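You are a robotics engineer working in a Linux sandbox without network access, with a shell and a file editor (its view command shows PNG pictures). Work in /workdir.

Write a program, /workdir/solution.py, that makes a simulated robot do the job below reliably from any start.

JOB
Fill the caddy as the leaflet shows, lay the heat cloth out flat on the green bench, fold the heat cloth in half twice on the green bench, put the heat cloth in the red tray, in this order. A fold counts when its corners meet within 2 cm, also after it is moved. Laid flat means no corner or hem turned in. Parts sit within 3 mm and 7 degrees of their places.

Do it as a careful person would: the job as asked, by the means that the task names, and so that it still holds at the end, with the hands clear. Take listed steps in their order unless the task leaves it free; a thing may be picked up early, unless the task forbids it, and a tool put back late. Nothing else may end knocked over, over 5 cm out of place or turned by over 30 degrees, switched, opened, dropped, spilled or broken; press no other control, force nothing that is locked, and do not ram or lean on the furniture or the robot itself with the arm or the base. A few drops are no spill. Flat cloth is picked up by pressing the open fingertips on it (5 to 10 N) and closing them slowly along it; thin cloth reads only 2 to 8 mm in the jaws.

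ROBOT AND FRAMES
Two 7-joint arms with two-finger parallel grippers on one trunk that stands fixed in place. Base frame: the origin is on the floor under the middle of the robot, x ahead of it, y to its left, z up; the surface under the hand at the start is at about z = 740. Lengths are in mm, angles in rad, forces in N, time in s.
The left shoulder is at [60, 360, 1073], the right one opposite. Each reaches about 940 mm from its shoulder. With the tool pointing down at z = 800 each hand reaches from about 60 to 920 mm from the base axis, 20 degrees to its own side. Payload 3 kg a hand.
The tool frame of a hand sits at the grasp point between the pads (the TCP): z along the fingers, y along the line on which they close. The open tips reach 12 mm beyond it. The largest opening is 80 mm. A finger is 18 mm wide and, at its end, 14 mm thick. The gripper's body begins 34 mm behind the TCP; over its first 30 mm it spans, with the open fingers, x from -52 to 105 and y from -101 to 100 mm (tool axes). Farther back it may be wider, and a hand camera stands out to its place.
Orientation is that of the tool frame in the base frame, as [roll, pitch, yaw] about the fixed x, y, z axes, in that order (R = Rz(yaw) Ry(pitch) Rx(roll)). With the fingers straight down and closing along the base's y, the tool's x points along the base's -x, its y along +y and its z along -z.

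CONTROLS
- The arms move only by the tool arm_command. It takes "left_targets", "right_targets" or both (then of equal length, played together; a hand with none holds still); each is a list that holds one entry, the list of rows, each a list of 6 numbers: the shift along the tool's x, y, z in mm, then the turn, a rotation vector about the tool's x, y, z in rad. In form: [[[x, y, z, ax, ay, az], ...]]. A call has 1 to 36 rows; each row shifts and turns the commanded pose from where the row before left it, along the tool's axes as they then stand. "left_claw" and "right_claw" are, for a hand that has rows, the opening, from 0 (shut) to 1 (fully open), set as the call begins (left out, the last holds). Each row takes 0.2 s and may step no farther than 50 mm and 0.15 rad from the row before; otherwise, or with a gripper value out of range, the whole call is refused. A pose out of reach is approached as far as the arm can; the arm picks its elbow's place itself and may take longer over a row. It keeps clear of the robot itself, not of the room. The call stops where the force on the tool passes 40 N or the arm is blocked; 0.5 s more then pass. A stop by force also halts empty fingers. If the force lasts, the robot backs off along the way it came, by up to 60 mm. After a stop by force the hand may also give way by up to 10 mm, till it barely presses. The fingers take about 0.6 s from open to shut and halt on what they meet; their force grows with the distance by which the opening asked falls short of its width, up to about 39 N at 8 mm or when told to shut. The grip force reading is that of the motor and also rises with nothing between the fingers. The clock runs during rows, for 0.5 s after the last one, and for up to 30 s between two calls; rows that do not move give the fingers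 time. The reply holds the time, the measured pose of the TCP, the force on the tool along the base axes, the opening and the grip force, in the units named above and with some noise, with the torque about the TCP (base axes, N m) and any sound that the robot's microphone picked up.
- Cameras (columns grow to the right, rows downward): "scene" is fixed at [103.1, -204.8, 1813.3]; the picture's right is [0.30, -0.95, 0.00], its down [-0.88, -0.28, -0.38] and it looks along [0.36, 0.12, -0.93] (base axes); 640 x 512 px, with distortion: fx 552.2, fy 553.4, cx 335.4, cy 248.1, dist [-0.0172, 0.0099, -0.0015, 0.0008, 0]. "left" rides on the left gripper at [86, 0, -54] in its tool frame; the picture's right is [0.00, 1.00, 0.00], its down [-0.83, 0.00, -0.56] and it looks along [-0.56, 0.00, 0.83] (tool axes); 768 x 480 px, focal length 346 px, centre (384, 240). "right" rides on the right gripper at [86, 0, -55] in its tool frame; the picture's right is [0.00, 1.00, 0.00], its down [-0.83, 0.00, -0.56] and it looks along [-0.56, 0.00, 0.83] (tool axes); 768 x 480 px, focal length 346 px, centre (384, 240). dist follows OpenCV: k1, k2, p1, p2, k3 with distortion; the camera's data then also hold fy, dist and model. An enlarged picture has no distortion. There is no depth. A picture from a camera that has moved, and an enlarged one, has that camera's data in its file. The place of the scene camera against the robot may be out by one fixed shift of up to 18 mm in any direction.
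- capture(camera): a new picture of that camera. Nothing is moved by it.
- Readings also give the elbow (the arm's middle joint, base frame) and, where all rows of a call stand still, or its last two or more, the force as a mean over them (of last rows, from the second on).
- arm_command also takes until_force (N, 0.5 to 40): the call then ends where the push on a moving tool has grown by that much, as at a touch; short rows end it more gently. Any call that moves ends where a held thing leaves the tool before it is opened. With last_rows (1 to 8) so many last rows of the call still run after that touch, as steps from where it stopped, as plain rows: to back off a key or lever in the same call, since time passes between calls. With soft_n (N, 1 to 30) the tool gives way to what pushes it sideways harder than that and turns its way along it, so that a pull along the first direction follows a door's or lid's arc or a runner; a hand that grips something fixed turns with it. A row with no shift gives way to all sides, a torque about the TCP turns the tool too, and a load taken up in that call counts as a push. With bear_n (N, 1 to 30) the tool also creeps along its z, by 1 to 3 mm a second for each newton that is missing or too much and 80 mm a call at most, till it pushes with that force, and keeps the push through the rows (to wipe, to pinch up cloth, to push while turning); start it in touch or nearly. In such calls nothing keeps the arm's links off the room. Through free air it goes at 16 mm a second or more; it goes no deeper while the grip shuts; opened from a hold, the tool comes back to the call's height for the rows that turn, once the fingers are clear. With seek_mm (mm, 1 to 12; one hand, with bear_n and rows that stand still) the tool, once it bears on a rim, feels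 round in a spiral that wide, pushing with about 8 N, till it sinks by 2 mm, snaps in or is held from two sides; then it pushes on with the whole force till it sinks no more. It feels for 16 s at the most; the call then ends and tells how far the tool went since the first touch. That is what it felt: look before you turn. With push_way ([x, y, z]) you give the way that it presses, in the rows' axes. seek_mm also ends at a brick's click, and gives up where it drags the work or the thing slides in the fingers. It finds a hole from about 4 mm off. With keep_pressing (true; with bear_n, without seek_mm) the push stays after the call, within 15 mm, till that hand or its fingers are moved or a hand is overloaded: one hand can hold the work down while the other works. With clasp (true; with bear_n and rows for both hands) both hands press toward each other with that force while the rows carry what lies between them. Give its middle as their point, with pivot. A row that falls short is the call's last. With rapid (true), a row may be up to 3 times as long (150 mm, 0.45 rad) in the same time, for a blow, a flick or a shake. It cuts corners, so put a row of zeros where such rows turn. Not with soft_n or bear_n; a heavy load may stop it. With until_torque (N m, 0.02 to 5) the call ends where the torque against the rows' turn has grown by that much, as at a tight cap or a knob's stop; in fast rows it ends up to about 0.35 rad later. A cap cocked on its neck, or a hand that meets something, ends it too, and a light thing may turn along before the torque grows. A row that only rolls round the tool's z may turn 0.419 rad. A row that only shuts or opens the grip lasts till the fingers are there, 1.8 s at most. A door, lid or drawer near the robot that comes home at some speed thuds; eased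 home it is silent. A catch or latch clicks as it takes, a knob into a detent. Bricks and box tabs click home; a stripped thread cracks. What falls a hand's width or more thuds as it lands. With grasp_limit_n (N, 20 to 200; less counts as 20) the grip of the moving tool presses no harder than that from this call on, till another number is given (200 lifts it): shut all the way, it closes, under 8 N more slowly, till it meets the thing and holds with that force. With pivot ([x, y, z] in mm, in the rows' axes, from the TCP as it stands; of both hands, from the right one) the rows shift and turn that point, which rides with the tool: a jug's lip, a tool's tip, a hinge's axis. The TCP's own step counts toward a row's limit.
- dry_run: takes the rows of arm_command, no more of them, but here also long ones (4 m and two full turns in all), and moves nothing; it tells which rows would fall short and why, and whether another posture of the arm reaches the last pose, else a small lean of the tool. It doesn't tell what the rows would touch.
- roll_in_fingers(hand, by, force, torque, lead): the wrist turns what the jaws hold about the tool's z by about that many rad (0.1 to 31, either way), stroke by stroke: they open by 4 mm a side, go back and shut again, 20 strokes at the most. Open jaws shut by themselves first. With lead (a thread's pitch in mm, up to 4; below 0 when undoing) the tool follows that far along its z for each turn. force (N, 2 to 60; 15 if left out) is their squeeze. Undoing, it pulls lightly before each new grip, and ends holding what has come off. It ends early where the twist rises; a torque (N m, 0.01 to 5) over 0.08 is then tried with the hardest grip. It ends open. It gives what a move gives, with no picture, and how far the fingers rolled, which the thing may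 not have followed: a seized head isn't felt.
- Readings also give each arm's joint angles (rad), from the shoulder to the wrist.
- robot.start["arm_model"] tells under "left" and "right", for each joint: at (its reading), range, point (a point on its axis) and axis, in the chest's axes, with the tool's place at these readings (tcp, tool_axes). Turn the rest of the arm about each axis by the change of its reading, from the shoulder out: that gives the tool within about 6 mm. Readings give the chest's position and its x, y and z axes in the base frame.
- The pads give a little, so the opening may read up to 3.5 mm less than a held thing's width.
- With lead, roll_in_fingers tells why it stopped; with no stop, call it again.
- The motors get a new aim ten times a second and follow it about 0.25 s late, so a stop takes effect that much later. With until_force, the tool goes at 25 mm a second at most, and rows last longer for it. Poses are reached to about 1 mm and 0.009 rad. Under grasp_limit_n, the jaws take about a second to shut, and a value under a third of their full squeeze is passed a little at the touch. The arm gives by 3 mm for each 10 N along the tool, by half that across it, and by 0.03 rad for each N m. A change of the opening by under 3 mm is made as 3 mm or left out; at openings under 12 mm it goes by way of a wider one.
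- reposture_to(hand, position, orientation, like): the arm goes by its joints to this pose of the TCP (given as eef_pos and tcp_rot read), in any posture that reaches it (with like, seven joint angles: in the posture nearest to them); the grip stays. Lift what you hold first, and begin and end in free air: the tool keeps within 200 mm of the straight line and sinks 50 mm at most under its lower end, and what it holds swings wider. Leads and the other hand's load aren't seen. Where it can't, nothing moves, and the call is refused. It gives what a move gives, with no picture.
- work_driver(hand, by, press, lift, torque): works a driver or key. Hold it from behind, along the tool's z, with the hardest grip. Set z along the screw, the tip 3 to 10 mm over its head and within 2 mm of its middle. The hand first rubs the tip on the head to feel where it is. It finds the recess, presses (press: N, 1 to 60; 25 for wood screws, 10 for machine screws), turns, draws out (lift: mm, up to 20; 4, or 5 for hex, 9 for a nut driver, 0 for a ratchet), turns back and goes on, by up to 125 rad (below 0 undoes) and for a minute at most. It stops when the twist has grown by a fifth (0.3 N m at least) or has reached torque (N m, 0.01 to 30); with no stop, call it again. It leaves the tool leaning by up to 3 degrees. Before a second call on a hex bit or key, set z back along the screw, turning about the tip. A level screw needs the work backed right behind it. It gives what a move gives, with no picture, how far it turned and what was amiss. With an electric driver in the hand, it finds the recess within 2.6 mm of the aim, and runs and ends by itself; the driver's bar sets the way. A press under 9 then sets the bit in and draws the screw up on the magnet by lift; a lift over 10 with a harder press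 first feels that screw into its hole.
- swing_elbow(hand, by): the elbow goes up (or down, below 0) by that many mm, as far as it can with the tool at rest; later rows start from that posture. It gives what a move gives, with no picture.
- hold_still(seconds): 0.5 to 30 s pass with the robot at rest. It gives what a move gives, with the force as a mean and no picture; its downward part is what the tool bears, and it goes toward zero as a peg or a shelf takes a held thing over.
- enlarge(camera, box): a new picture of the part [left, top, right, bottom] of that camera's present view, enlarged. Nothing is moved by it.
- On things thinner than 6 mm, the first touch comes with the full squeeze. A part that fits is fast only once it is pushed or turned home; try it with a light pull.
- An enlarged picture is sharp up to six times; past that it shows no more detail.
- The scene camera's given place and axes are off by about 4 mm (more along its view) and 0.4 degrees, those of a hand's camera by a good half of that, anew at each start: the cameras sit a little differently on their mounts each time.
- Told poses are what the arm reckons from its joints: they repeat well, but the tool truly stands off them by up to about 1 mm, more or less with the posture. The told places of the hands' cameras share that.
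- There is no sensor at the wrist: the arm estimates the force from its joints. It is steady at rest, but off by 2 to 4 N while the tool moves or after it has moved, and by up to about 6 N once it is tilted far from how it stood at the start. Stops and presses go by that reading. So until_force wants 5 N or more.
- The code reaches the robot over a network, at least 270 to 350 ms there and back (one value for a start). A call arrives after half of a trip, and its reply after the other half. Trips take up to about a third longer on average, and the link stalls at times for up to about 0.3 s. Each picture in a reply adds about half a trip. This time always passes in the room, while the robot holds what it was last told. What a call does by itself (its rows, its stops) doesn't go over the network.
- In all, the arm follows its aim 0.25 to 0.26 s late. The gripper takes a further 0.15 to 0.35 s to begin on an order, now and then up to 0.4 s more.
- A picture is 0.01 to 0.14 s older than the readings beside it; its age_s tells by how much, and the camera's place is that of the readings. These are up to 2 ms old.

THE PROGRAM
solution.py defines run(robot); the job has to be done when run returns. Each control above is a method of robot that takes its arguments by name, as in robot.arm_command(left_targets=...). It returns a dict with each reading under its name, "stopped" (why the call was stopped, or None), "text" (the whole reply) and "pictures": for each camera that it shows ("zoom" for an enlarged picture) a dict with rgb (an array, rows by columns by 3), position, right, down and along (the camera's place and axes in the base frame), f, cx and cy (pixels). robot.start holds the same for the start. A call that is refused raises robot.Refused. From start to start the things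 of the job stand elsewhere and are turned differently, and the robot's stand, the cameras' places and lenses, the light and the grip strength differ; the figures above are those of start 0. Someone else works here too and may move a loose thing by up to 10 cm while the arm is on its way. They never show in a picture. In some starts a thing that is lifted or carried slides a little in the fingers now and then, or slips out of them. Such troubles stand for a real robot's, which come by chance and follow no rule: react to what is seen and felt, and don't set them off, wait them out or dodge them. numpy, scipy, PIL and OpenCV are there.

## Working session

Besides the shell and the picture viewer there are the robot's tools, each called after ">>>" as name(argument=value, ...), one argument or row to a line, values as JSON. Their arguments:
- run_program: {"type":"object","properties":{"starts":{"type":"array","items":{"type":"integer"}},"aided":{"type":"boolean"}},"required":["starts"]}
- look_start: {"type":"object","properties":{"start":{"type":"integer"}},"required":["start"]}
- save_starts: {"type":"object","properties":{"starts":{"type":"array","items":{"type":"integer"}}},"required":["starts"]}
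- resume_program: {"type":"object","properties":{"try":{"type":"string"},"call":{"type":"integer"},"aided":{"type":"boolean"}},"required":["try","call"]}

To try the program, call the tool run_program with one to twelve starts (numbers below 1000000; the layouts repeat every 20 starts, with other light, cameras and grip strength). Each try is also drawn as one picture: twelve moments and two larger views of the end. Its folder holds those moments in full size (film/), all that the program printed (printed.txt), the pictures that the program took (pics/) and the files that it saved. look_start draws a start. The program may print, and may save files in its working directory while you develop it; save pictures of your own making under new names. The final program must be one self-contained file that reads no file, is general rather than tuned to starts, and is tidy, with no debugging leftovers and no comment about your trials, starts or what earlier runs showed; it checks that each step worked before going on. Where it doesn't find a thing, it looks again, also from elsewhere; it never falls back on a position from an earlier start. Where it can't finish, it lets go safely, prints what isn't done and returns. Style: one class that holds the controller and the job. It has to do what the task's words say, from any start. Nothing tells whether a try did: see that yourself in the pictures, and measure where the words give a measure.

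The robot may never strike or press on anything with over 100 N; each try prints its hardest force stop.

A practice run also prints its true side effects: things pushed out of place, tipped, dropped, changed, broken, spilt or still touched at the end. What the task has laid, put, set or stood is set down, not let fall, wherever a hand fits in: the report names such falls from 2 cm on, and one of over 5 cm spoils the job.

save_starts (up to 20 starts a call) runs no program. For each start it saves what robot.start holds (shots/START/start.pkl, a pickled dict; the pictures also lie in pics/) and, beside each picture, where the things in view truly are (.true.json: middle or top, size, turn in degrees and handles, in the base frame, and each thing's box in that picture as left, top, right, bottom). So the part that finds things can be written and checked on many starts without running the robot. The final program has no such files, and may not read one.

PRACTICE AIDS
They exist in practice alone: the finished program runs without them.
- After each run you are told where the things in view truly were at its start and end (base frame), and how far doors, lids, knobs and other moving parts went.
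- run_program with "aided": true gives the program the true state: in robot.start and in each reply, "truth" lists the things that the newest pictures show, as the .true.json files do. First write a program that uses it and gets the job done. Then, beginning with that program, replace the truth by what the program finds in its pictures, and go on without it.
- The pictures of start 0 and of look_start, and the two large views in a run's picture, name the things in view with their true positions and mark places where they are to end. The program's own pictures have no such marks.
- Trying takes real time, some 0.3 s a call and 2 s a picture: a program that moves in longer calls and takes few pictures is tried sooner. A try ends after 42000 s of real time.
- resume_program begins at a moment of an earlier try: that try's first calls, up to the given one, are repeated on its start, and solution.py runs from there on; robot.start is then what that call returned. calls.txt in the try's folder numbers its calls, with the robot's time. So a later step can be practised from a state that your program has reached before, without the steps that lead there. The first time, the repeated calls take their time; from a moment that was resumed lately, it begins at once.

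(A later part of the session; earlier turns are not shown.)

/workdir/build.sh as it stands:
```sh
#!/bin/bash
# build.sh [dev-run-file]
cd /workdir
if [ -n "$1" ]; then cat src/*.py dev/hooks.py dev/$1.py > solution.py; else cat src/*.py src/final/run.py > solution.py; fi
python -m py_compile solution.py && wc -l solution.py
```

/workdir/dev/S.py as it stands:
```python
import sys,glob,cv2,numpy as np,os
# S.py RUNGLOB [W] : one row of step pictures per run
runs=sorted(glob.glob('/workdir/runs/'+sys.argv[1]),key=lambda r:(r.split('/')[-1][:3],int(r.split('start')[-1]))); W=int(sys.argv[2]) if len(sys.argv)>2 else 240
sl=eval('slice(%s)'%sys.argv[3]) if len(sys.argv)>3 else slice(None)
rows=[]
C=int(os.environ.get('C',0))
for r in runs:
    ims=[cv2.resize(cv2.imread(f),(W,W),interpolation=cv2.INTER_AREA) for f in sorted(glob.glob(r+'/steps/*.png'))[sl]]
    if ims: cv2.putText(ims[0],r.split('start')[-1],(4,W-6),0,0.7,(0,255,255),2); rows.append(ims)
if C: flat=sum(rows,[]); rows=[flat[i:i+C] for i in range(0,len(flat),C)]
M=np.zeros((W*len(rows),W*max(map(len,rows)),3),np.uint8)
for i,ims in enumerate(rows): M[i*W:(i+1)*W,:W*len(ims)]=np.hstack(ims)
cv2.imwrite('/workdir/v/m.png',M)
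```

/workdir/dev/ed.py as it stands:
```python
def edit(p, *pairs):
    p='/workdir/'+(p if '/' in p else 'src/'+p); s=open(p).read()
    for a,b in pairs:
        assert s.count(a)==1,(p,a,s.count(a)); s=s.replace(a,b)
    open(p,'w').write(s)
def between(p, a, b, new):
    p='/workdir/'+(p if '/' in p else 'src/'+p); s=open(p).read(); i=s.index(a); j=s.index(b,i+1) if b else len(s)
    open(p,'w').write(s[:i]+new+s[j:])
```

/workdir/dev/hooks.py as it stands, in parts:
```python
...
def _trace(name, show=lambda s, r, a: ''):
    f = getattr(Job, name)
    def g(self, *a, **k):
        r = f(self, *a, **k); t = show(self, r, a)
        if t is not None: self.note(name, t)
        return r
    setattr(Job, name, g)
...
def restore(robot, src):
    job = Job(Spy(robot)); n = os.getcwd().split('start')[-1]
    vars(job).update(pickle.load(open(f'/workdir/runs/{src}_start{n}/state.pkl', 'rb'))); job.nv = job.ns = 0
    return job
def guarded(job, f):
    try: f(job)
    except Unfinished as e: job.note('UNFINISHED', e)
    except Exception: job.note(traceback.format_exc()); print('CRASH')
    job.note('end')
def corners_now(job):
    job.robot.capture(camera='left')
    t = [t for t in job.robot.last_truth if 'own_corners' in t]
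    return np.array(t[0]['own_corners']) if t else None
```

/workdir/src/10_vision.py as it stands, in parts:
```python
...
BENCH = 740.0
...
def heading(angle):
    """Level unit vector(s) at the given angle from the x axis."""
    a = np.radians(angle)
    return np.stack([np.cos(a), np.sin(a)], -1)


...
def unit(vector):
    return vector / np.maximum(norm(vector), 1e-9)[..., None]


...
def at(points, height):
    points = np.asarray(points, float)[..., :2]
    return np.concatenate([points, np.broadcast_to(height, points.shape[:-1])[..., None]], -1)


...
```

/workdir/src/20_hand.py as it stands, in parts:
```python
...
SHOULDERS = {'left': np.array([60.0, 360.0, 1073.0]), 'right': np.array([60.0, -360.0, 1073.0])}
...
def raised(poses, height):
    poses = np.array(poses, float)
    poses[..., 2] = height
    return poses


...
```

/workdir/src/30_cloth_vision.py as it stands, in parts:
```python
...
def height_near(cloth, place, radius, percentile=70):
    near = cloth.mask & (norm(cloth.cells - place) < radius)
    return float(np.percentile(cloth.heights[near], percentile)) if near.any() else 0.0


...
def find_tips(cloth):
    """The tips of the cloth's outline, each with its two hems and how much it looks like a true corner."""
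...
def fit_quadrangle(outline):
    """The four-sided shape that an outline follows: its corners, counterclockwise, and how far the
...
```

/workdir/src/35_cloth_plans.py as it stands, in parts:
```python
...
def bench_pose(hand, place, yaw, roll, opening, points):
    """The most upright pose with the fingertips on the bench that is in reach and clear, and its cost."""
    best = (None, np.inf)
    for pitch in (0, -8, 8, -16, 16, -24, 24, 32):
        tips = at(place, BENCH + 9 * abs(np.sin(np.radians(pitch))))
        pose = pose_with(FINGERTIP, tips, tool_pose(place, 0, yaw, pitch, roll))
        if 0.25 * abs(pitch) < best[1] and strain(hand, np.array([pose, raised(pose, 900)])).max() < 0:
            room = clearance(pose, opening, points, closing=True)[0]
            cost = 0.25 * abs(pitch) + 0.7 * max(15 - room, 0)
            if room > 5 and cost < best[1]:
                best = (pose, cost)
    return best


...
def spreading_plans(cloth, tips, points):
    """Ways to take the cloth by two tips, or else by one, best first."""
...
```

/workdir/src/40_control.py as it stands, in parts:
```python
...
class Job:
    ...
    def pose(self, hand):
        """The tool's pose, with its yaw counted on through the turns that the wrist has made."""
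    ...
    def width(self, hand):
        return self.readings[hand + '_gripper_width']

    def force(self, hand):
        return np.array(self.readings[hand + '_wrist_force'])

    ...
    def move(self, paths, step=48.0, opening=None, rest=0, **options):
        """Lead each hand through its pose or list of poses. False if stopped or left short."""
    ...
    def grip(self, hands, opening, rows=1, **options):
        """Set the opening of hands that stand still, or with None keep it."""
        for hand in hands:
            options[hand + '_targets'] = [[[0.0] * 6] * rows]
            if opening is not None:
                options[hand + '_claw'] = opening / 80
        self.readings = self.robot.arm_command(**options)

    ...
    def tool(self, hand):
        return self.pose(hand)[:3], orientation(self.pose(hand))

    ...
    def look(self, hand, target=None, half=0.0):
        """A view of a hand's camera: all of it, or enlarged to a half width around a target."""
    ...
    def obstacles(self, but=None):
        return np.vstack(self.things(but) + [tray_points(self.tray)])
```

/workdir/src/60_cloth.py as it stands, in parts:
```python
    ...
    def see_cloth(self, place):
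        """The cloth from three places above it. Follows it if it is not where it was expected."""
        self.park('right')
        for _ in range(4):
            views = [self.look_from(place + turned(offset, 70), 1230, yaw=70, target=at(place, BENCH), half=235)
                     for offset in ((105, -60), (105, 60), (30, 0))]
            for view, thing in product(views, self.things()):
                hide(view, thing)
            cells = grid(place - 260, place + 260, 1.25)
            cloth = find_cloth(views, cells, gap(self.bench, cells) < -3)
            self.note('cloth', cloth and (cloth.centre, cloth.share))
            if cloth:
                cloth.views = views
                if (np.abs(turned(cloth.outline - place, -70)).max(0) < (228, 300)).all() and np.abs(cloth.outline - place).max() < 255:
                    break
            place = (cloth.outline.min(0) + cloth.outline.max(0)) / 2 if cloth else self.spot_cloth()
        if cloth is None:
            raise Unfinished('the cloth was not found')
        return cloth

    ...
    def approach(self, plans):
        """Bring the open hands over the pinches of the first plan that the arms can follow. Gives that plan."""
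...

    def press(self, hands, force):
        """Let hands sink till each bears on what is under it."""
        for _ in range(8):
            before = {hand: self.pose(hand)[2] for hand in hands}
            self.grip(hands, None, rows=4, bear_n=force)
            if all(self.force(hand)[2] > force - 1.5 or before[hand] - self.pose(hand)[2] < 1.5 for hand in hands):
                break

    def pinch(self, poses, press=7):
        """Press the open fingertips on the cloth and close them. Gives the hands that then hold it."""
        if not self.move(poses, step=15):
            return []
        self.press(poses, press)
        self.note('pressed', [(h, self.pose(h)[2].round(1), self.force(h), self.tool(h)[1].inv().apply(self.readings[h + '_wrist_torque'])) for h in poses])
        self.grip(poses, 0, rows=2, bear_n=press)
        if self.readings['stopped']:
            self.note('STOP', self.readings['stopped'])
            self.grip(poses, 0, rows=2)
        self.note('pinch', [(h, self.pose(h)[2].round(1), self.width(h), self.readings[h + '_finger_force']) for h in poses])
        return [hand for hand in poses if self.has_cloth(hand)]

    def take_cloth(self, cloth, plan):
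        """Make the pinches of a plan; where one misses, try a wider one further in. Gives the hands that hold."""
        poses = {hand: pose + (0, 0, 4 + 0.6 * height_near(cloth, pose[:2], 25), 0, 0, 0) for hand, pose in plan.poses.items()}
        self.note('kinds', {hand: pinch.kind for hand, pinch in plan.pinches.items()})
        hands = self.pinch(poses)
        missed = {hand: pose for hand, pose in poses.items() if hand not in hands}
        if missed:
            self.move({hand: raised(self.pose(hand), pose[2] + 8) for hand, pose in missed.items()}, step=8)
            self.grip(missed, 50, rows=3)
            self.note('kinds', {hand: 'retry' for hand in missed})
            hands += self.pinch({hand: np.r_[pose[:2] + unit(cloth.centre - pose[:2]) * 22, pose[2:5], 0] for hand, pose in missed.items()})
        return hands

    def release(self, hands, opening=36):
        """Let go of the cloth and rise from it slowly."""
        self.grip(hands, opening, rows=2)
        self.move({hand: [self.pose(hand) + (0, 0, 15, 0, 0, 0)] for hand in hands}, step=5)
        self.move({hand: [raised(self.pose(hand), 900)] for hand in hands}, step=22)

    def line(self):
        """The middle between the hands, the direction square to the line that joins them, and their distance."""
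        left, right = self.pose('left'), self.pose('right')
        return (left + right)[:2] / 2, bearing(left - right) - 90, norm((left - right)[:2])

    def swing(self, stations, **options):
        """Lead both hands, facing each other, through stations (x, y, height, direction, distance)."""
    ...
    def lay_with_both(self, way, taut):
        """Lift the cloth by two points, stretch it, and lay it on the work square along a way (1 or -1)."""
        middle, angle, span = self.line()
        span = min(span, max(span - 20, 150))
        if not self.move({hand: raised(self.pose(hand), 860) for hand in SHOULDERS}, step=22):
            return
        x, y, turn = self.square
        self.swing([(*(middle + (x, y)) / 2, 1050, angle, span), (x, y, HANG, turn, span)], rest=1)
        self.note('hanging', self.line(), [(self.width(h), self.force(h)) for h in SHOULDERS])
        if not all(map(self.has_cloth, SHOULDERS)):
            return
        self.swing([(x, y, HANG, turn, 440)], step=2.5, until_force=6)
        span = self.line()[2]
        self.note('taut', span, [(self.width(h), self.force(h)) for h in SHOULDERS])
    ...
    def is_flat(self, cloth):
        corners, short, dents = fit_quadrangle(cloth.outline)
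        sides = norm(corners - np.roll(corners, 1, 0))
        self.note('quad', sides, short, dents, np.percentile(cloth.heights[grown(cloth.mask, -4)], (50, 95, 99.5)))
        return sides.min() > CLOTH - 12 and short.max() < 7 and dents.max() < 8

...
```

```bash
cd /workdir; cut -c1-200 runs/037_start0/log.txt; python dev/S.py '037*' 400; cp v/m.png v/a.png; C=4 W=400 python dev/V.py 037_start0 4 5 6 7 11 12 13 14; python -c "
import cv2,numpy as np
a,b=cv2.imread('v/a.png'),cv2.imread('v/m.png');W=max(a.shape[1],b.shape[1]);cv2.imwrite('v/m.png',np.vstack([np.pad(x,((0,0),(0,W-x.shape[1]),(0,0))) for x in (a,b)]))"
```

```text
[342] cloth (([464.85, -99.98]), (1.0063131313131313))
[342] STEP 1 [[251.0, 7.0, 741.0], [366.0, -304.0, 741.0], [672.0, -207.0, 741.0], [540.0, 53.0, 741.0]] None
[342] quad [332.83 330.96 328.31 335.08] [ 2.22  3.14  5.92 33.7 ] [ 1.24  1.89 24.8  25.45] [ 2.  5. 11.]
[354] down [547.3   72.2  754.7   64.03   0.    -0.32] [-1.6  0.8  4.6] [541.  49. 741.]
[356] rub [541.4   59.6  754.8   64.03  -0.11  -0.32] [-0.5  1.6  4.7] [536.  37. 741.]
[359] rub [534.9   46.9  754.7   64.09  -0.11  -0.32] [0.1 2.  5.7] [529.  24. 741.]
[361] rub [528.    33.5  755.    64.09  -0.11  -0.32] [-0.9  2.5  4.2] [524.  14. 741.]
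[375] cloth (([ 462.8 , -105.81]), (0.9732265840220385))
[375] STEP 2 [[251.0, 7.0, 741.0], [366.0, -304.0, 741.0], [672.0, -207.0, 741.0], [531.0, 28.0, 742.0]] None
[375] quad [330.54 331.17 329.32 334.04] [ 2.3   3.44  6.85 57.19] [ 1.14  1.93 66.1  49.67] [ 2.  6. 19.]
[385] down [547.3   45.   754.8   64.49   0.    -0.21] [0.6 1.1 6.4] [531.  28. 741.]
[387] rub [540.7   32.7  754.7   64.49  -0.11  -0.21] [1.5 1.4 3.9] [525.  15. 741.]
[390] rub [534.6   19.5  754.7   64.43  -0.11  -0.21] [0.4 1.7 6.1] [519.   5. 741.]
[393] rub [527.7    6.   754.6   64.43  -0.11  -0.09] [0.8 1.6 4.8] [512.  -9. 741.]
[406] cloth (([ 458.25, -115.43]), (0.9085456841138659))
[406] STEP 3 [[251.0, 7.0, 741.0], [366.0, -304.0, 741.0], [672.0, -207.0, 741.0], [511.0, -8.0, 748.0]] None
[406] quad [318.69 336.15 333.39 312.75] [ 5.5   3.16 10.68 75.07] [ 1.21  1.88 68.98 69.83] [ 2.   12.   26.79]
[417] down [527.5    5.3  756.1   63.52   0.    -0.03] [-0.9  1.4  4.2] [510.  -9. 741.]
[419] rub [521.6   -7.9  756.2   63.52   0.11  -0.09] [1.4 2.4 3.5] [504. -22. 741.]
[421] rub [515.2  -21.4  756.1   63.4    0.11  -0.09] [0.8 2.1 5.2] [498. -36. 741.]
[424] rub [508.2  -34.   756.    63.52   0.11  -0.09] [0.6 2.4 6. ] [491. -49. 741.]
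[438] cloth (([ 453.32, -123.11]), (0.8497044306703397))
[438] STEP 4 [[251.0, 8.0, 741.0], [366.0, -304.0, 741.0], [672.0, -207.0, 741.0], [491.0, -46.0, 741.0]] None
[438] quad [308.24 338.54 335.85 305.07] [ 7.52  3.21 12.05 91.04] [ 1.41  1.97 69.13 69.73] [ 3. 17. 23.]
[449] down [475.     7.5  755.4   63.69   0.11   0.21] [-1.   1.1  5.3] [494. -47. 744.]
[451] rub [469.2   -5.2  755.6   63.92   0.23   0.09] [-0.2  1.7  4.6] [492. -58. 745.]
[454] rub [462.4  -18.2  755.4   63.92   0.23   0.09] [0.9 1.1 5.2] [487. -70. 741.]
[457] rub [455.7  -31.8  755.5   63.92   0.23   0.09] [0.6 2.8 5. ] [482. -83. 741.]
[462] end
```

View /workdir/v/m.png

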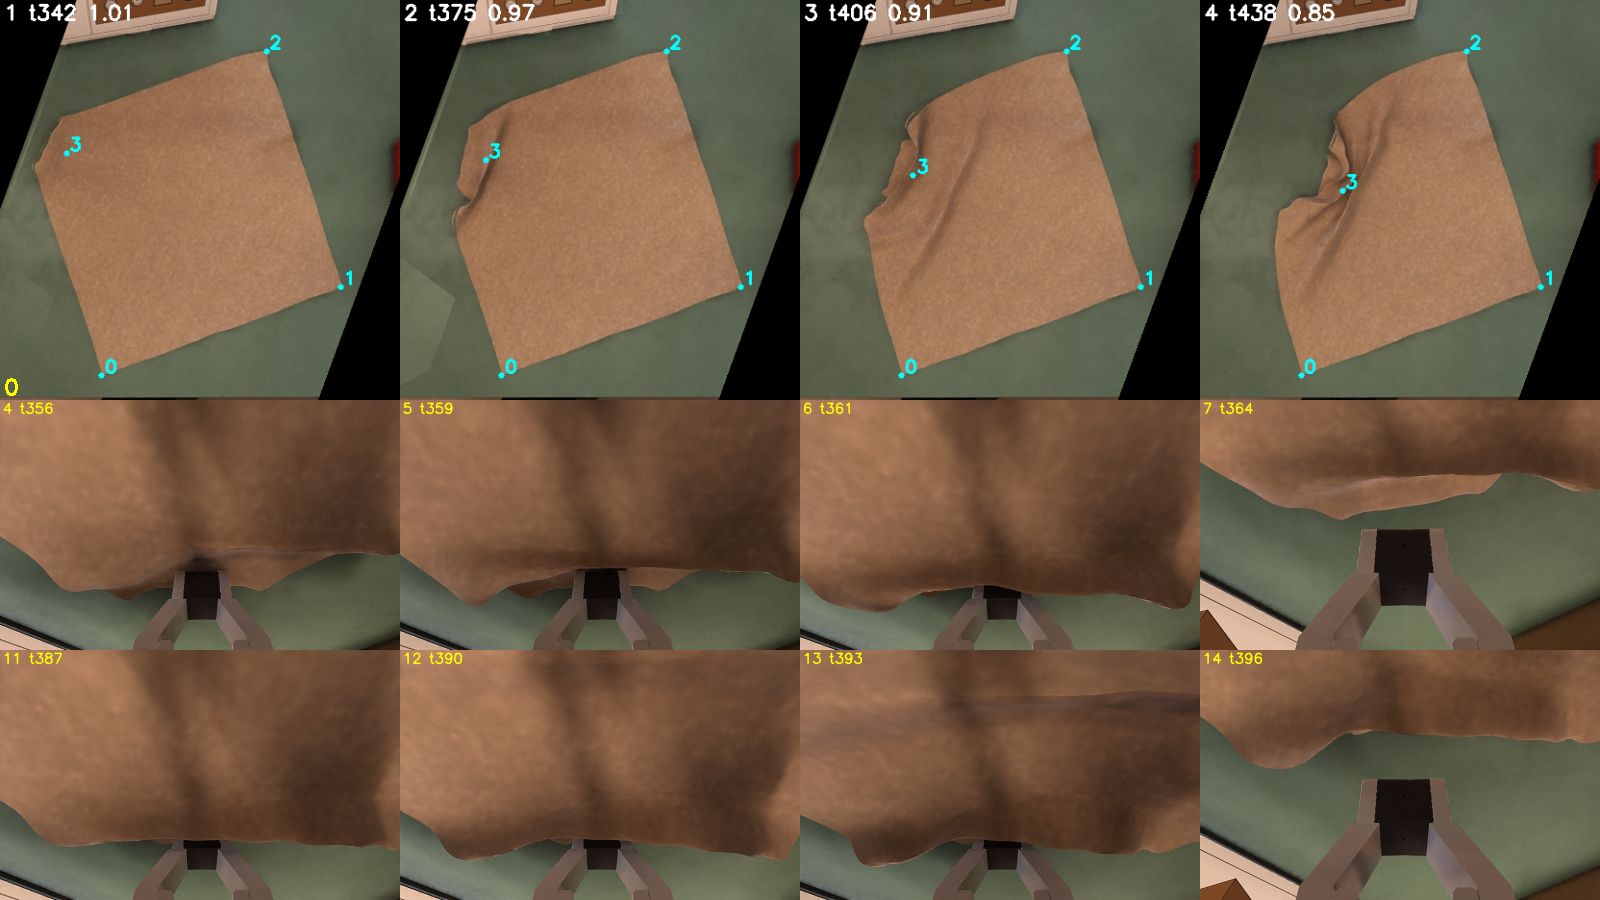

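```bash
cd /workdir; cat > dev/run_hang.py <<'EOF'
def snap(job, tag):
    c = corners_now(job); job.note(tag, c.tolist())
    for h in SHOULDERS: job.look(h, c[3] + (0, 0, 20), 70)
    pic = job.robot.start['pictures']['scene']; d = c[3] - pic['position']; z = d @ pic['along']; u, v = pic['cx'] + pic['f'] * (d @ pic['right']) / z, pic['cy'] + pic['f'] * (d @ pic['down']) / z
    return c
def body(job):
    job.square = np.array([480., -120, 20]); place = job.square[:2]
    cloth = job.see_cloth(place); corners, short, dents = fit_quadrangle(cloth.outline)
    tips = [t for t in find_tips(cloth) if t.place[0] < 420]
    plan = job.approach(spreading_plans(cloth, tips, job.obstacles())); job.show(cloth, plan)
    hands = job.take_cloth(cloth, plan)
    middle, angle, span = job.line()
    job.move({h: raised(job.pose(h), 860) for h in SHOULDERS}, step=22)
    job.swing([(*place, 1130, 20, span - 3)], rest=2); snap(job, 'hang')
    job.robot.hold_still(seconds=4); snap(job, 'later')
    def shake(axis, amp, n):
        rows = {}
        for h in SHOULDERS:
            v = job.tool(h)[1].inv().apply(np.array(axis) * amp)
            rows[h + '_targets'] = [[[*(v * s), 0, 0, 0] for s in [0.5] + [-1, 1] * n + [-0.5, 0, 0, 0]]]
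        job.readings = job.robot.arm_command(rapid=True, **rows); job.note('shake', job.readings['stopped'], [job.width(h) for h in SHOULDERS])
    shake([*heading(20), 0], 140, 3); snap(job, 'shaken x')
    job.swing([(*place, 1170, 20, span - 3)], rest=2)
    shake([0, 0, 1], 140, 3); snap(job, 'shaken z')
    job.swing([(*place, 1120, 20, span - 3)], rest=2)
    m = job.move; job.move = lambda p, *a, **k: True if k.get('step') == 22 and 'until' not in k and all(np.ndim(v) == 1 and v[2] == 860 for v in p.values()) else m(p, *a, **k)
    job.lay_with_both(-1, True)
    cloth = job.see_cloth(place); job.show(cloth, None); job.is_flat(cloth)
def run(robot): guarded(restore(robot, '035'), body)
EOF
./build.sh run_hang; cat > dev/two.py <<'EOF'
import cv2,numpy as np
a,b=cv2.imread('/workdir/v/a.png'),cv2.imread('/workdir/v/m.png');W=max(a.shape[1],b.shape[1]);cv2.imwrite('/workdir/v/m.png',np.vstack([np.pad(x,((0,0),(0,W-x.shape[1]),(0,0))) for x in (a,b)]))
EOF
```

```text
1680 solution.py
```

>>> resume_program(
  try="035_start0",
  call=176,
  aided=true,
)

```text
start 0: the program ran to its end; ended at 371 s after 21 calls; force stops 1, the hardest at 46 N; side effects: heat cloth is still touched; picture: runs/038_start0/film.png
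truly, at the start (base frame, mm): wooden caddy middle [434.0, 250.0, 757.0], turned 25.0 degrees; green stringer tube middle [587.0, 342.0, 797.0], turned -82.0 degrees; red stringer tube middle [608.0, 216.0, 797.0], turned -75.0 degrees; blue stringer tube middle [428.0, 53.0, 797.0], turned -102.0 degrees; black stringer tube middle [591.0, 126.0, 797.0], turned -124.0 degrees; short candle middle [283.0, 350.0, 779.0], turned -97.0 degrees; short candle middle [257.0, 141.0, 779.0], turned -62.0 degrees; candle block middle [532.0, 37.0, 765.0], turned -132.0 degrees; glue bottle middle [347.0, -111.0, 784.0], turned 85.0 degrees; heat cloth middle [491.0, -115.0, 759.0], its own corners [[451.0, -11.0, 741.0], [424.0, -156.0, 753.0], [492.0, -268.0, 753.0], [606.0, -71.0, 741.0]], 37% lying open; green bench top [570.0, -107.0, 740.0], turned 90.0 degrees; kit tray top [440.0, -485.0, 744.0], turned -90.0 degrees; red tray middle [440.0, -485.0, 755.0], turned -90.0 degrees; leaflet middle [771.0, 85.0, 873.0], turned -80.0 degrees
truly, at the end (base frame, mm): wooden caddy middle [433.0, 248.0, 757.0], turned 25.0 degrees; green stringer tube middle [478.0, 300.0, 805.0], turned -82.0 degrees; red stringer tube middle [365.0, 247.0, 805.0], turned -75.0 degrees; black stringer tube middle [402.0, 265.0, 805.0], turned -124.0 degrees; short candle middle [391.0, 198.0, 787.0], turned -127.0 degrees; short candle middle [428.0, 215.0, 787.0], turned -65.0 degrees; candle block middle [463.0, 232.0, 773.0], turned -154.0 degrees; glue bottle middle [499.0, 249.0, 792.0], turned 88.0 degrees; heat cloth middle [481.0, -123.0, 976.0], its own corners [[424.0, 33.0, 1117.0], [511.0, -257.0, 1100.0], [533.0, -280.0, 812.0], [406.0, -7.0, 829.0]], 11% lying open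; green bench top [570.0, -107.0, 740.0], turned 90.0 degrees; kit tray top [440.0, -485.0, 744.0], turned -90.0 degrees
CRASH
```

```bash
cd /workdir; cut -c1-200 runs/038_start0/log.txt; python dev/S.py '038*' 400; cp v/m.png v/a.png; C=4 W=400 python dev/V.py 038_start0 4 6 8 10 5 7 9 11; python dev/two.py
```

```text
[342] cloth (([464.94, -99.89]), (1.0062700872359964))
[355] STEP 1 [[251.0, 7.0, 741.0], [366.0, -304.0, 741.0], [672.0, -207.0, 741.0], [540.0, 53.0, 741.0]] {'right': (([ 383., -284.,  752.,  111.,    0.,    0.]), 36), 'left': (([272.,  -3., 752., -70.
[355] kinds {'right': np.str_('C'), 'left': np.str_('A')}
[361] pressed [('right', (754.2), ([0.8, 1.1, 4.3]), ([-0.16, -0.02,  0.1 ])), ('left', (753.7), ([-0.4,  0.8,  0.3]), ([-0.17, -0.29,  0.  ]))]
[364] pinch [('right', (755.4), 7.4, 30.7), ('left', (753.9), 2.4, 39.2)]
[369] hang [[424.0, 33.0, 1117.0], [511.0, -257.0, 1100.0], [518.0, -285.0, 812.0], [391.0, -9.0, 830.0]]
[369] Traceback (most recent call last):
  File "solution.py", line 1644, in guarded
    try: f(job)
         ~^^^^^
  File "solution.py", line 1665, in body
    job.swing([(*place, 1130, 20, span - 3)], rest=2); snap(job, 'hang')
                                                       ~~~~^^^^^^^^^^^^^
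  File "solution.py", line 1655, in snap
    pic = job.robot.start['pictures']['scene']; d = c[3] - pic['position']; z = d @ pic['along']; u, v = pic['cx'] + pic['f'] * (d @ pic['right']) / z, pic['cy'] + pic['f'] * (d @ pic['down']) / z
          ~~~~~~~~~~~~~~~~~~~~~~~~~~~^^^^^^^^^
KeyError: 'scene'

[369] endTraceback (most recent call last):
  File "/workdir/dev/V.py", line 23, in <module>
    V=[vload(r,n) for n in ns]; sheet([label(v.rgb,f"{v.n} t{v.d['t']:.0f}") for v in V],int(os.environ.get('C',3)),int(os.environ.get('W',480)))
       ~~~~~^^^^^
  File "/workdir/dev/V.py", line 7, in vload
    d=pickle.load(open(f'{rundir(r)}/views/{n:03d}.pkl','rb')); p,A=d['told']
                  ~~~~^^^^^^^^^^^^^^^^^^^^^^^^^^^^^^^^^^^^^^^
FileNotFoundError: [Errno 2] No such file or directory: '/workdir/runs/038_start0/views/006.pkl'
```

View /workdir/v/m.png

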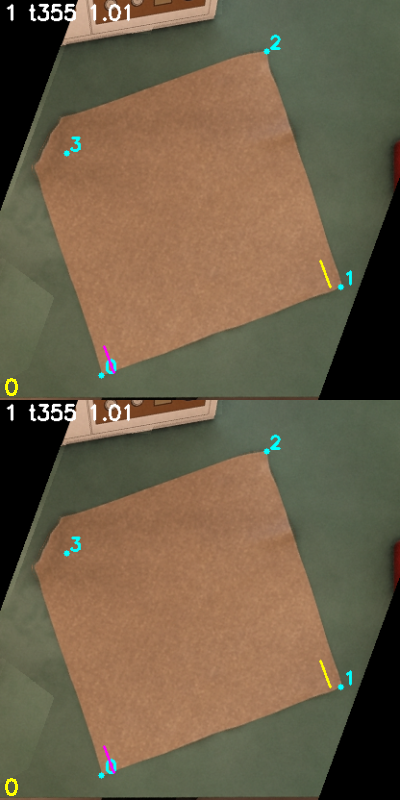

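```bash
cd /workdir && sed -i '/pic = job.robot.start/d' dev/run_hang.py && cat >> dev/hooks.py <<'EOF'
_trace('grip', lambda s, r, a: (s.readings['stopped'], [(h, s.pose(h)[:3], s.force(h), s.width(h)) for h in a[0]]) if s.readings['stopped'] else None)
EOF
./build.sh run_hang; tail -22 runs/038_start0/calls.txt | tr '\n' ';'
```

```text
1680 solution.py
176 328.2 s arm_command;177 329.6 s hold_still;178 329.9 s capture;179 330.4 s capture;180 337.3 s arm_command;181 337.6 s enlarge;182 339.9 s arm_command;183 340.2 s enlarge;184 342.4 s arm_command;185 342.8 s enlarge;186 349.7 s arm_command;187 350.0 s dry_run;188 354.9 s arm_command;189 357.6 s arm_command;190 359.2 s arm_command;191 361.2 s arm_command;192 364.3 s arm_command;193 366.3 s arm_command;194 369.1 s arm_command;195 369.4 s capture;196 369.9 s enlarge;197 370.4 s enlarge;
```

>>> resume_program(
  try="035_start0",
  call=176,
  aided=true,
)

```text
start 0: the program ran to its end; ended at 455 s after 68 calls; force stops 1, the hardest at 67 N; side effects: none; picture: runs/039_start0/film.png
truly, at the start (base frame, mm): wooden caddy middle [434.0, 250.0, 757.0], turned 25.0 degrees; green stringer tube middle [587.0, 342.0, 797.0], turned -82.0 degrees; red stringer tube middle [608.0, 216.0, 797.0], turned -75.0 degrees; blue stringer tube middle [428.0, 53.0, 797.0], turned -102.0 degrees; black stringer tube middle [591.0, 126.0, 797.0], turned -124.0 degrees; short candle middle [283.0, 350.0, 779.0], turned -97.0 degrees; short candle middle [257.0, 141.0, 779.0], turned -62.0 degrees; candle block middle [532.0, 37.0, 765.0], turned -132.0 degrees; glue bottle middle [347.0, -111.0, 784.0], turned 85.0 degrees; heat cloth middle [491.0, -115.0, 759.0], its own corners [[451.0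, -11.0, 741.0], [424.0, -156.0, 753.0], [492.0, -268.0, 753.0], [606.0, -71.0, 741.0]], 37% lying open; green bench top [570.0, -107.0, 740.0], turned 90.0 degrees; kit tray top [440.0, -485.0, 744.0], turned -90.0 degrees; red tray middle [440.0, -485.0, 755.0], turned -90.0 degrees; leaflet middle [771.0, 85.0, 873.0], turned -80.0 degrees
truly, at the end (base frame, mm): wooden caddy middle [433.0, 248.0, 757.0], turned 25.0 degrees; green stringer tube middle [478.0, 300.0, 805.0], turned -82.0 degrees; red stringer tube middle [365.0, 247.0, 805.0], turned -75.0 degrees; blue stringer tube middle [441.0, 282.0, 805.0], turned -103.0 degrees; black stringer tube middle [402.0, 265.0, 805.0], turned -124.0 degrees; short candle middle [391.0, 198.0, 787.0], turned -127.0 degrees; short candle middle [428.0, 215.0, 787.0], turned -65.0 degrees; candle block middle [463.0, 232.0, 773.0], turned -154.0 degrees; glue bottle middle [499.0, 249.0, 792.0], turned 88.0 degrees; heat cloth middle [479.0, -115.0, 741.0], its own corners [[264.0, -27.0, 741.0], [389.0, -331.0, 745.0], [699.0, -202.0, 741.0], [540.0, 56.0, 742.0]], 99% lying open; green bench top [570.0, -107.0, 740.0], turned 90.0 degrees; kit tray top [440.0, -485.0, 744.0], turned -90.0 degrees; red tray middle [440.0, -485.0, 755.0], turned -90.0 degrees; leaflet middle [771.0, 85.0, 873.0], turned -80.0 degrees
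```

```bash
cd /workdir; cut -c1-300 runs/039_start0/log.txt; python dev/S.py '039*' 400; cp v/m.png v/a.png; C=4 W=400 python dev/V.py 039_start0 4 6 8 10 5 7 9 11; python dev/two.py
```

```text
[342] cloth (([464.97, -99.83]), (1.0059687786960514))
[355] STEP 1 [[251.0, 7.0, 741.0], [366.0, -304.0, 741.0], [672.0, -207.0, 741.0], [540.0, 53.0, 741.0]] {'right': (([ 376., -286.,  752.,  110.,    0.,   -3.]), 36), 'left': (([284.,   2., 752., -70.,   0.,   0.]), 36)}
[355] kinds {'right': np.str_('B'), 'left': np.str_('D')}
[360] grip ('stopped in row 1 (right hand): the force on the tool passed its limit at 67 N (the readings are from after the stop); the commanded pose is now the measured one', [('right', ([ 375.5, -285.2,  754.2]), ([1.3, 0.7, 0.4]), 36.0), ('left', ([284.2,   0.7, 754.4]), ([-1. ,  0.7,  2.1]), 35.
[360] pressed [('right', (754.2), ([1.3, 0.7, 0.4]), ([-0.19, -0.04,  0.13])), ('left', (754.4), ([-1. ,  0.7,  2.1]), ([-0.18, -0.23,  0.02]))]
[366] pinch [('right', (759.7), 1.6, 38.5), ('left', (754.2), 2.2, 7.0)]
[371] hang [[420.0, 31.0, 1099.0], [534.0, -271.0, 1120.0], [508.0, -256.0, 793.0], [377.0, 13.0, 851.0]]
[371] later [[419.0, 31.0, 1099.0], [534.0, -271.0, 1120.0], [525.0, -251.0, 792.0], [408.0, 28.0, 843.0]]
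[383] shake None [2.2, 1.6]
[383] shaken x [[422.0, 32.0, 1098.0], [534.0, -271.0, 1120.0], [538.0, -248.0, 790.0], [424.0, 53.0, 836.0]]
[389] shake None [2.2, 1.6]
[389] shaken z [[422.0, 31.0, 1138.0], [535.0, -271.0, 1161.0], [530.0, -253.0, 831.0], [399.0, 36.0, 878.0]]
[394] hanging (([ 479.8, -119.9]), (20.018459006778173), (276.93154388765464)) [(2.2, ([-0.3,  0.2,  0.2])), (1.6, ([1.4, 1.2, 0.7]))]
[397] taut 307.77 [(2.2, ([-0.6, -0.8, -0.7])), (1.6, ([ 0.2,  1.8, -0.5]))]
[397] lay -1 147 350
[405] laid [2.2, 1.8]
[427] cloth (([ 481.54, -117.93]), (1.018896349862259))
[436] cloth (([ 481.31, -117.85]), (1.019283746556474))
[445] cloth (([ 481.68, -117.74]), (1.0185806932966024))
[454] cloth (([ 481.58, -117.88]), (1.0188389577594124))
[454] STEP 2 [[264.0, -27.0, 741.0], [389.0, -331.0, 745.0], [699.0, -202.0, 741.0], [540.0, 56.0, 742.0]] None
[454] quad [327.91 329.65 338.43 337.48] [ 0.67  1.63  3.85 30.85] [ 1.74  0.61 20.99 20.85] [ 2.  6. 10.]
[454] end
```

View /workdir/v/m.png

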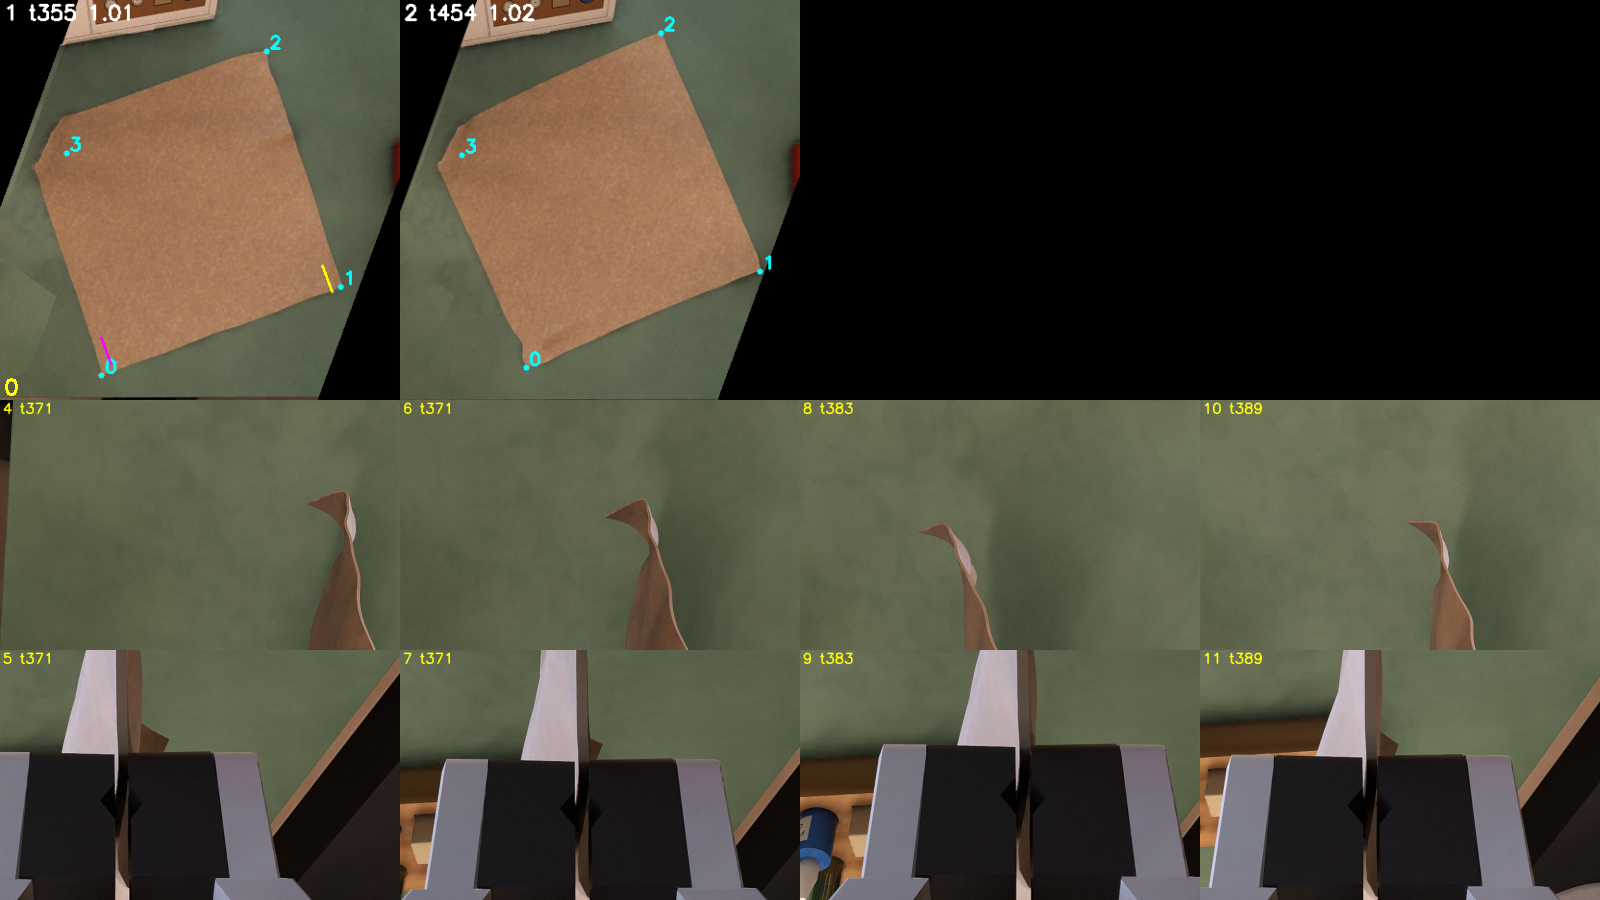

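```bash
cd /workdir
python - <<'EOF'
exec(open('/workdir/dev/ed.py').read())
between('60_cloth.py',"    def press","        self.note('pressed'",'''    def touch(self, hand, pose):
        """Lower a hand toward its pose on the bench till it touches, the last bit slowly."""
        levels = np.r_[np.arange(self.pose(hand)[2] - 4, pose[2] + 4, -4), pose[2] + np.arange(3.5, -2, -1.2)]
        self.move({hand: [raised(pose, level) for level in levels]}, until_force=6)

    def pinch(self, poses, heights, press=7):
        """Press the open fingertips on the cloth and close them. Gives the hands that then hold it."""
        if not self.move({hand: pose + (0, 0, 8 + heights[hand], 0, 0, 0) for hand, pose in poses.items()}, step=15):
            return []
        for hand, pose in poses.items():
            self.touch(hand, pose)
        self.note('touched', [(h, self.pose(h)[2].round(1), self.force(h)) for h in poses])
        self.grip(poses, None, rows=3, bear_n=press)
''')
between('60_cloth.py',"        poses = {hand: pose + (0, 0, 4","    def release",'''        poses = plan.poses
        heights = {hand: 0.6 * height_near(cloth, pose[:2], 25) for hand, pose in poses.items()}
        self.note('kinds', {hand: pinch.kind for hand, pinch in plan.pinches.items()})
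        hands = self.pinch(poses, heights)
        missed = {hand: pose for hand, pose in poses.items() if hand not in hands}
        if missed:
            self.move({hand: raised(self.pose(hand), pose[2] + 15 + heights[hand]) for hand, pose in missed.items()}, step=8)
            self.grip(missed, 50, rows=3)
            self.note('kinds', {hand: 'retry' for hand in missed})
            again = {hand: bench_pose(hand, pose[:2] + unit(cloth.centre - pose[:2]) * 22, pose[3], 0, 50, self.obstacles())[0] for hand, pose in missed.items()}
            if all(pose is not None for pose in again.values()):
                hands += self.pinch(again, heights)
        return hands

''')
edit('35_cloth_plans.py',("tips = at(place, BENCH + 9 * abs(np.sin(np.radians(pitch))))","tips = at(place, BENCH + np.abs(np.sin(np.radians([pitch, roll]))) @ (9, opening / 2 + 12))"))
edit('60_cloth.py',('''        if not self.move({hand: raised(self.pose(hand), 860) for hand in SHOULDERS}, step=22):
''','''        if not self.move({hand: raised(self.pose(hand), max(860, self.pose(hand)[2])) for hand in SHOULDERS}, step=22):
'''),("max(0) < (228, 300)).all()","max(0) < (236, 300)).all()"))
EOF
cat > dev/run_hang.py <<'EOF'
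def snap(job, tag):
    c = corners_now(job); job.note(tag, c.tolist()); job.look('left', c[3] + (0, 0, 20), 70)
def body(job):
    job.square = np.array([480., -120, 20]); place = job.square[:2]; np.random.seed(1)
    cloth = job.see_cloth(place); corners, short, dents = fit_quadrangle(cloth.outline)
    tips = [t for t in find_tips(cloth) if t.place[0] < 420]
    ch = np.random.choice; np.random.choice = lambda a: 'B'
    plan = job.approach(spreading_plans(cloth, tips, job.obstacles())); job.show(cloth, plan)
    hands = job.take_cloth(cloth, plan)
    middle, angle, span = job.line()
    job.move({h: raised(job.pose(h), 860) for h in SHOULDERS}, step=22)
    job.swing([(*place, 1130, 20, span - 3)], rest=2); snap(job, 'hang')
    for k in range(3):
        job.readings = job.robot.hold_still(seconds=30); snap(job, 'later')
    job.lay_with_both(1, True)
    cloth = job.see_cloth(place); job.show(cloth, None); job.is_flat(cloth)
def run(robot): guarded(restore(robot, '035'), body)
EOF
./build.sh run_hang
```

```text
1672 solution.py
```

>>> resume_program(
  try="035_start0",
  call=176,
  aided=true,
)

```text
start 0: the program ran to its end; ended at 514 s after 52 calls; force stops 1, the hardest at 64 N; side effects: none; picture: runs/040_start0/film.png
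truly, at the start (base frame, mm): wooden caddy middle [434.0, 250.0, 757.0], turned 25.0 degrees; green stringer tube middle [587.0, 342.0, 797.0], turned -82.0 degrees; red stringer tube middle [608.0, 216.0, 797.0], turned -75.0 degrees; blue stringer tube middle [428.0, 53.0, 797.0], turned -102.0 degrees; black stringer tube middle [591.0, 126.0, 797.0], turned -124.0 degrees; short candle middle [283.0, 350.0, 779.0], turned -97.0 degrees; short candle middle [257.0, 141.0, 779.0], turned -62.0 degrees; candle block middle [532.0, 37.0, 765.0], turned -132.0 degrees; glue bottle middle [347.0, -111.0, 784.0], turned 85.0 degrees; heat cloth middle [491.0, -115.0, 759.0], its own corners [[451.0, -11.0, 741.0], [424.0, -156.0, 753.0], [492.0, -268.0, 753.0], [606.0, -71.0, 741.0]], 37% lying open; green bench top [570.0, -107.0, 740.0], turned 90.0 degrees; kit tray top [440.0, -485.0, 744.0], turned -90.0 degrees; red tray middle [440.0, -485.0, 755.0], turned -90.0 degrees; leaflet middle [771.0, 85.0, 873.0], turned -80.0 degrees
truly, at the end (base frame, mm): wooden caddy middle [433.0, 248.0, 757.0], turned 25.0 degrees; green stringer tube middle [478.0, 300.0, 805.0], turned -82.0 degrees; red stringer tube middle [365.0, 247.0, 805.0], turned -75.0 degrees; blue stringer tube middle [441.0, 282.0, 805.0], turned -103.0 degrees; black stringer tube middle [402.0, 265.0, 805.0], turned -124.0 degrees; short candle middle [391.0, 198.0, 787.0], turned -127.0 degrees; short candle middle [428.0, 215.0, 787.0], turned -65.0 degrees; candle block middle [463.0, 232.0, 773.0], turned -154.0 degrees; glue bottle middle [499.0, 249.0, 792.0], turned 88.0 degrees; heat cloth middle [493.0, -107.0, 741.0], its own corners [[549.0, 83.0, 743.0], [652.0, -219.0,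 743.0], [391.0, -314.0, 741.0], [310.0, -4.0, 771.0]], 90% lying open; green bench top [570.0, -107.0, 740.0], turned 90.0 degrees; kit tray top [440.0, -485.0, 744.0], turned -90.0 degrees; red tray middle [440.0, -485.0, 755.0], turned -90.0 degrees; leaflet middle [771.0, 85.0, 873.0], turned -80.0 degrees
```

```bash
cd /workdir; cut -c1-300 runs/040_start0/log.txt; python dev/S.py '040*' 500; cp v/m.png v/a.png; C=4 W=400 python dev/V.py 040_start0 4 5 6 7; python dev/two.py
```

```text
[342] cloth (([464.94, -99.81]), (1.006069214876033))
[355] STEP 1 [[251.0, 7.0, 741.0], [366.0, -304.0, 741.0], [672.0, -207.0, 741.0], [540.0, 53.0, 741.0]] {'right': (([ 376., -286.,  754.,  111.,    0.,   -3.]), 36), 'left': (([272.,  -3., 754., -70.,   0.,   3.]), 36)}
[355] kinds {'right': 'B', 'left': 'B'}
[362] touched [('right', (755.2), ([0.7, 1.3, 1.1])), ('left', (754.1), ([-1.1,  0.7,  0.9]))]
[364] grip ('stopped in row 3 (right hand): the force on the tool passed its limit at 64 N (the readings are from after the stop); the commanded pose is now the measured one', [('right', ([ 376.3, -286.8,  754. ]), ([2. , 0.5, 0.7]), 36.0), ('left', ([271.5,  -3.3, 754. ]), ([-0.6,  1.2,  1. ]), 33.
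[364] pressed [('right', (754.0), ([2. , 0.5, 0.7]), ([-0.06,  0.02, -0.08])), ('left', (754.0), ([-0.6,  1.2,  1. ]), ([-0.08, -0.37, -0.02]))]
[366] pinch [('right', (755.3), 2.2, 39.6), ('left', (753.8), 0.0, 30.7)]
[369] kinds {'left': 'retry'}
[373] touched [('left', (754.4), ([0.7, 0.8, 0.6]))]
[374] pressed [('left', (754.2), ([ 0. , -0.2,  2.5]), ([-0.15, -0.2 ,  0.12]))]
[377] pinch [('left', (754.3), 2.4, 38.6)]
[381] hang [[421.0, 33.0, 1100.0], [531.0, -260.0, 1116.0], [504.0, -271.0, 814.0], [390.0, 1.0, 847.0]]
[413] later [[421.0, 33.0, 1100.0], [531.0, -260.0, 1116.0], [524.0, -265.0, 813.0], [413.0, 9.0, 844.0]]
[445] later [[421.0, 33.0, 1100.0], [531.0, -260.0, 1116.0], [524.0, -265.0, 813.0], [413.0, 9.0, 844.0]]
[477] later [[421.0, 33.0, 1100.0], [531.0, -260.0, 1116.0], [524.0, -265.0, 813.0], [413.0, 9.0, 844.0]]
[481] hanging (([ 480.35, -119.7 ]), (19.858623378143406), (263.4674363180391)) [(2.4, ([-0.7,  0. , -1. ])), (2.2, ([ 1. ,  0.2, -0.7]))]
[484] taut 299.77 [(2.4, ([ 0.2, -2.8, -1. ])), (2.2, ([-0.3,  3.4, -0.6]))]
[484] lay 1 147 380
[492] laid [2.4, 2.2]
[513] cloth (([ 482.08, -110.62]), (0.9268681129476584))
[513] STEP 2 [[549.0, 83.0, 743.0], [652.0, -219.0, 743.0], [391.0, -314.0, 741.0], [310.0, -4.0, 771.0]] None
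[513] quad [304.2  336.65 294.49 334.58] [11.68  5.21  1.16  0.95] [2.84 1.72 0.95 3.86] [ 3.  7. 17.]
[513] end
```

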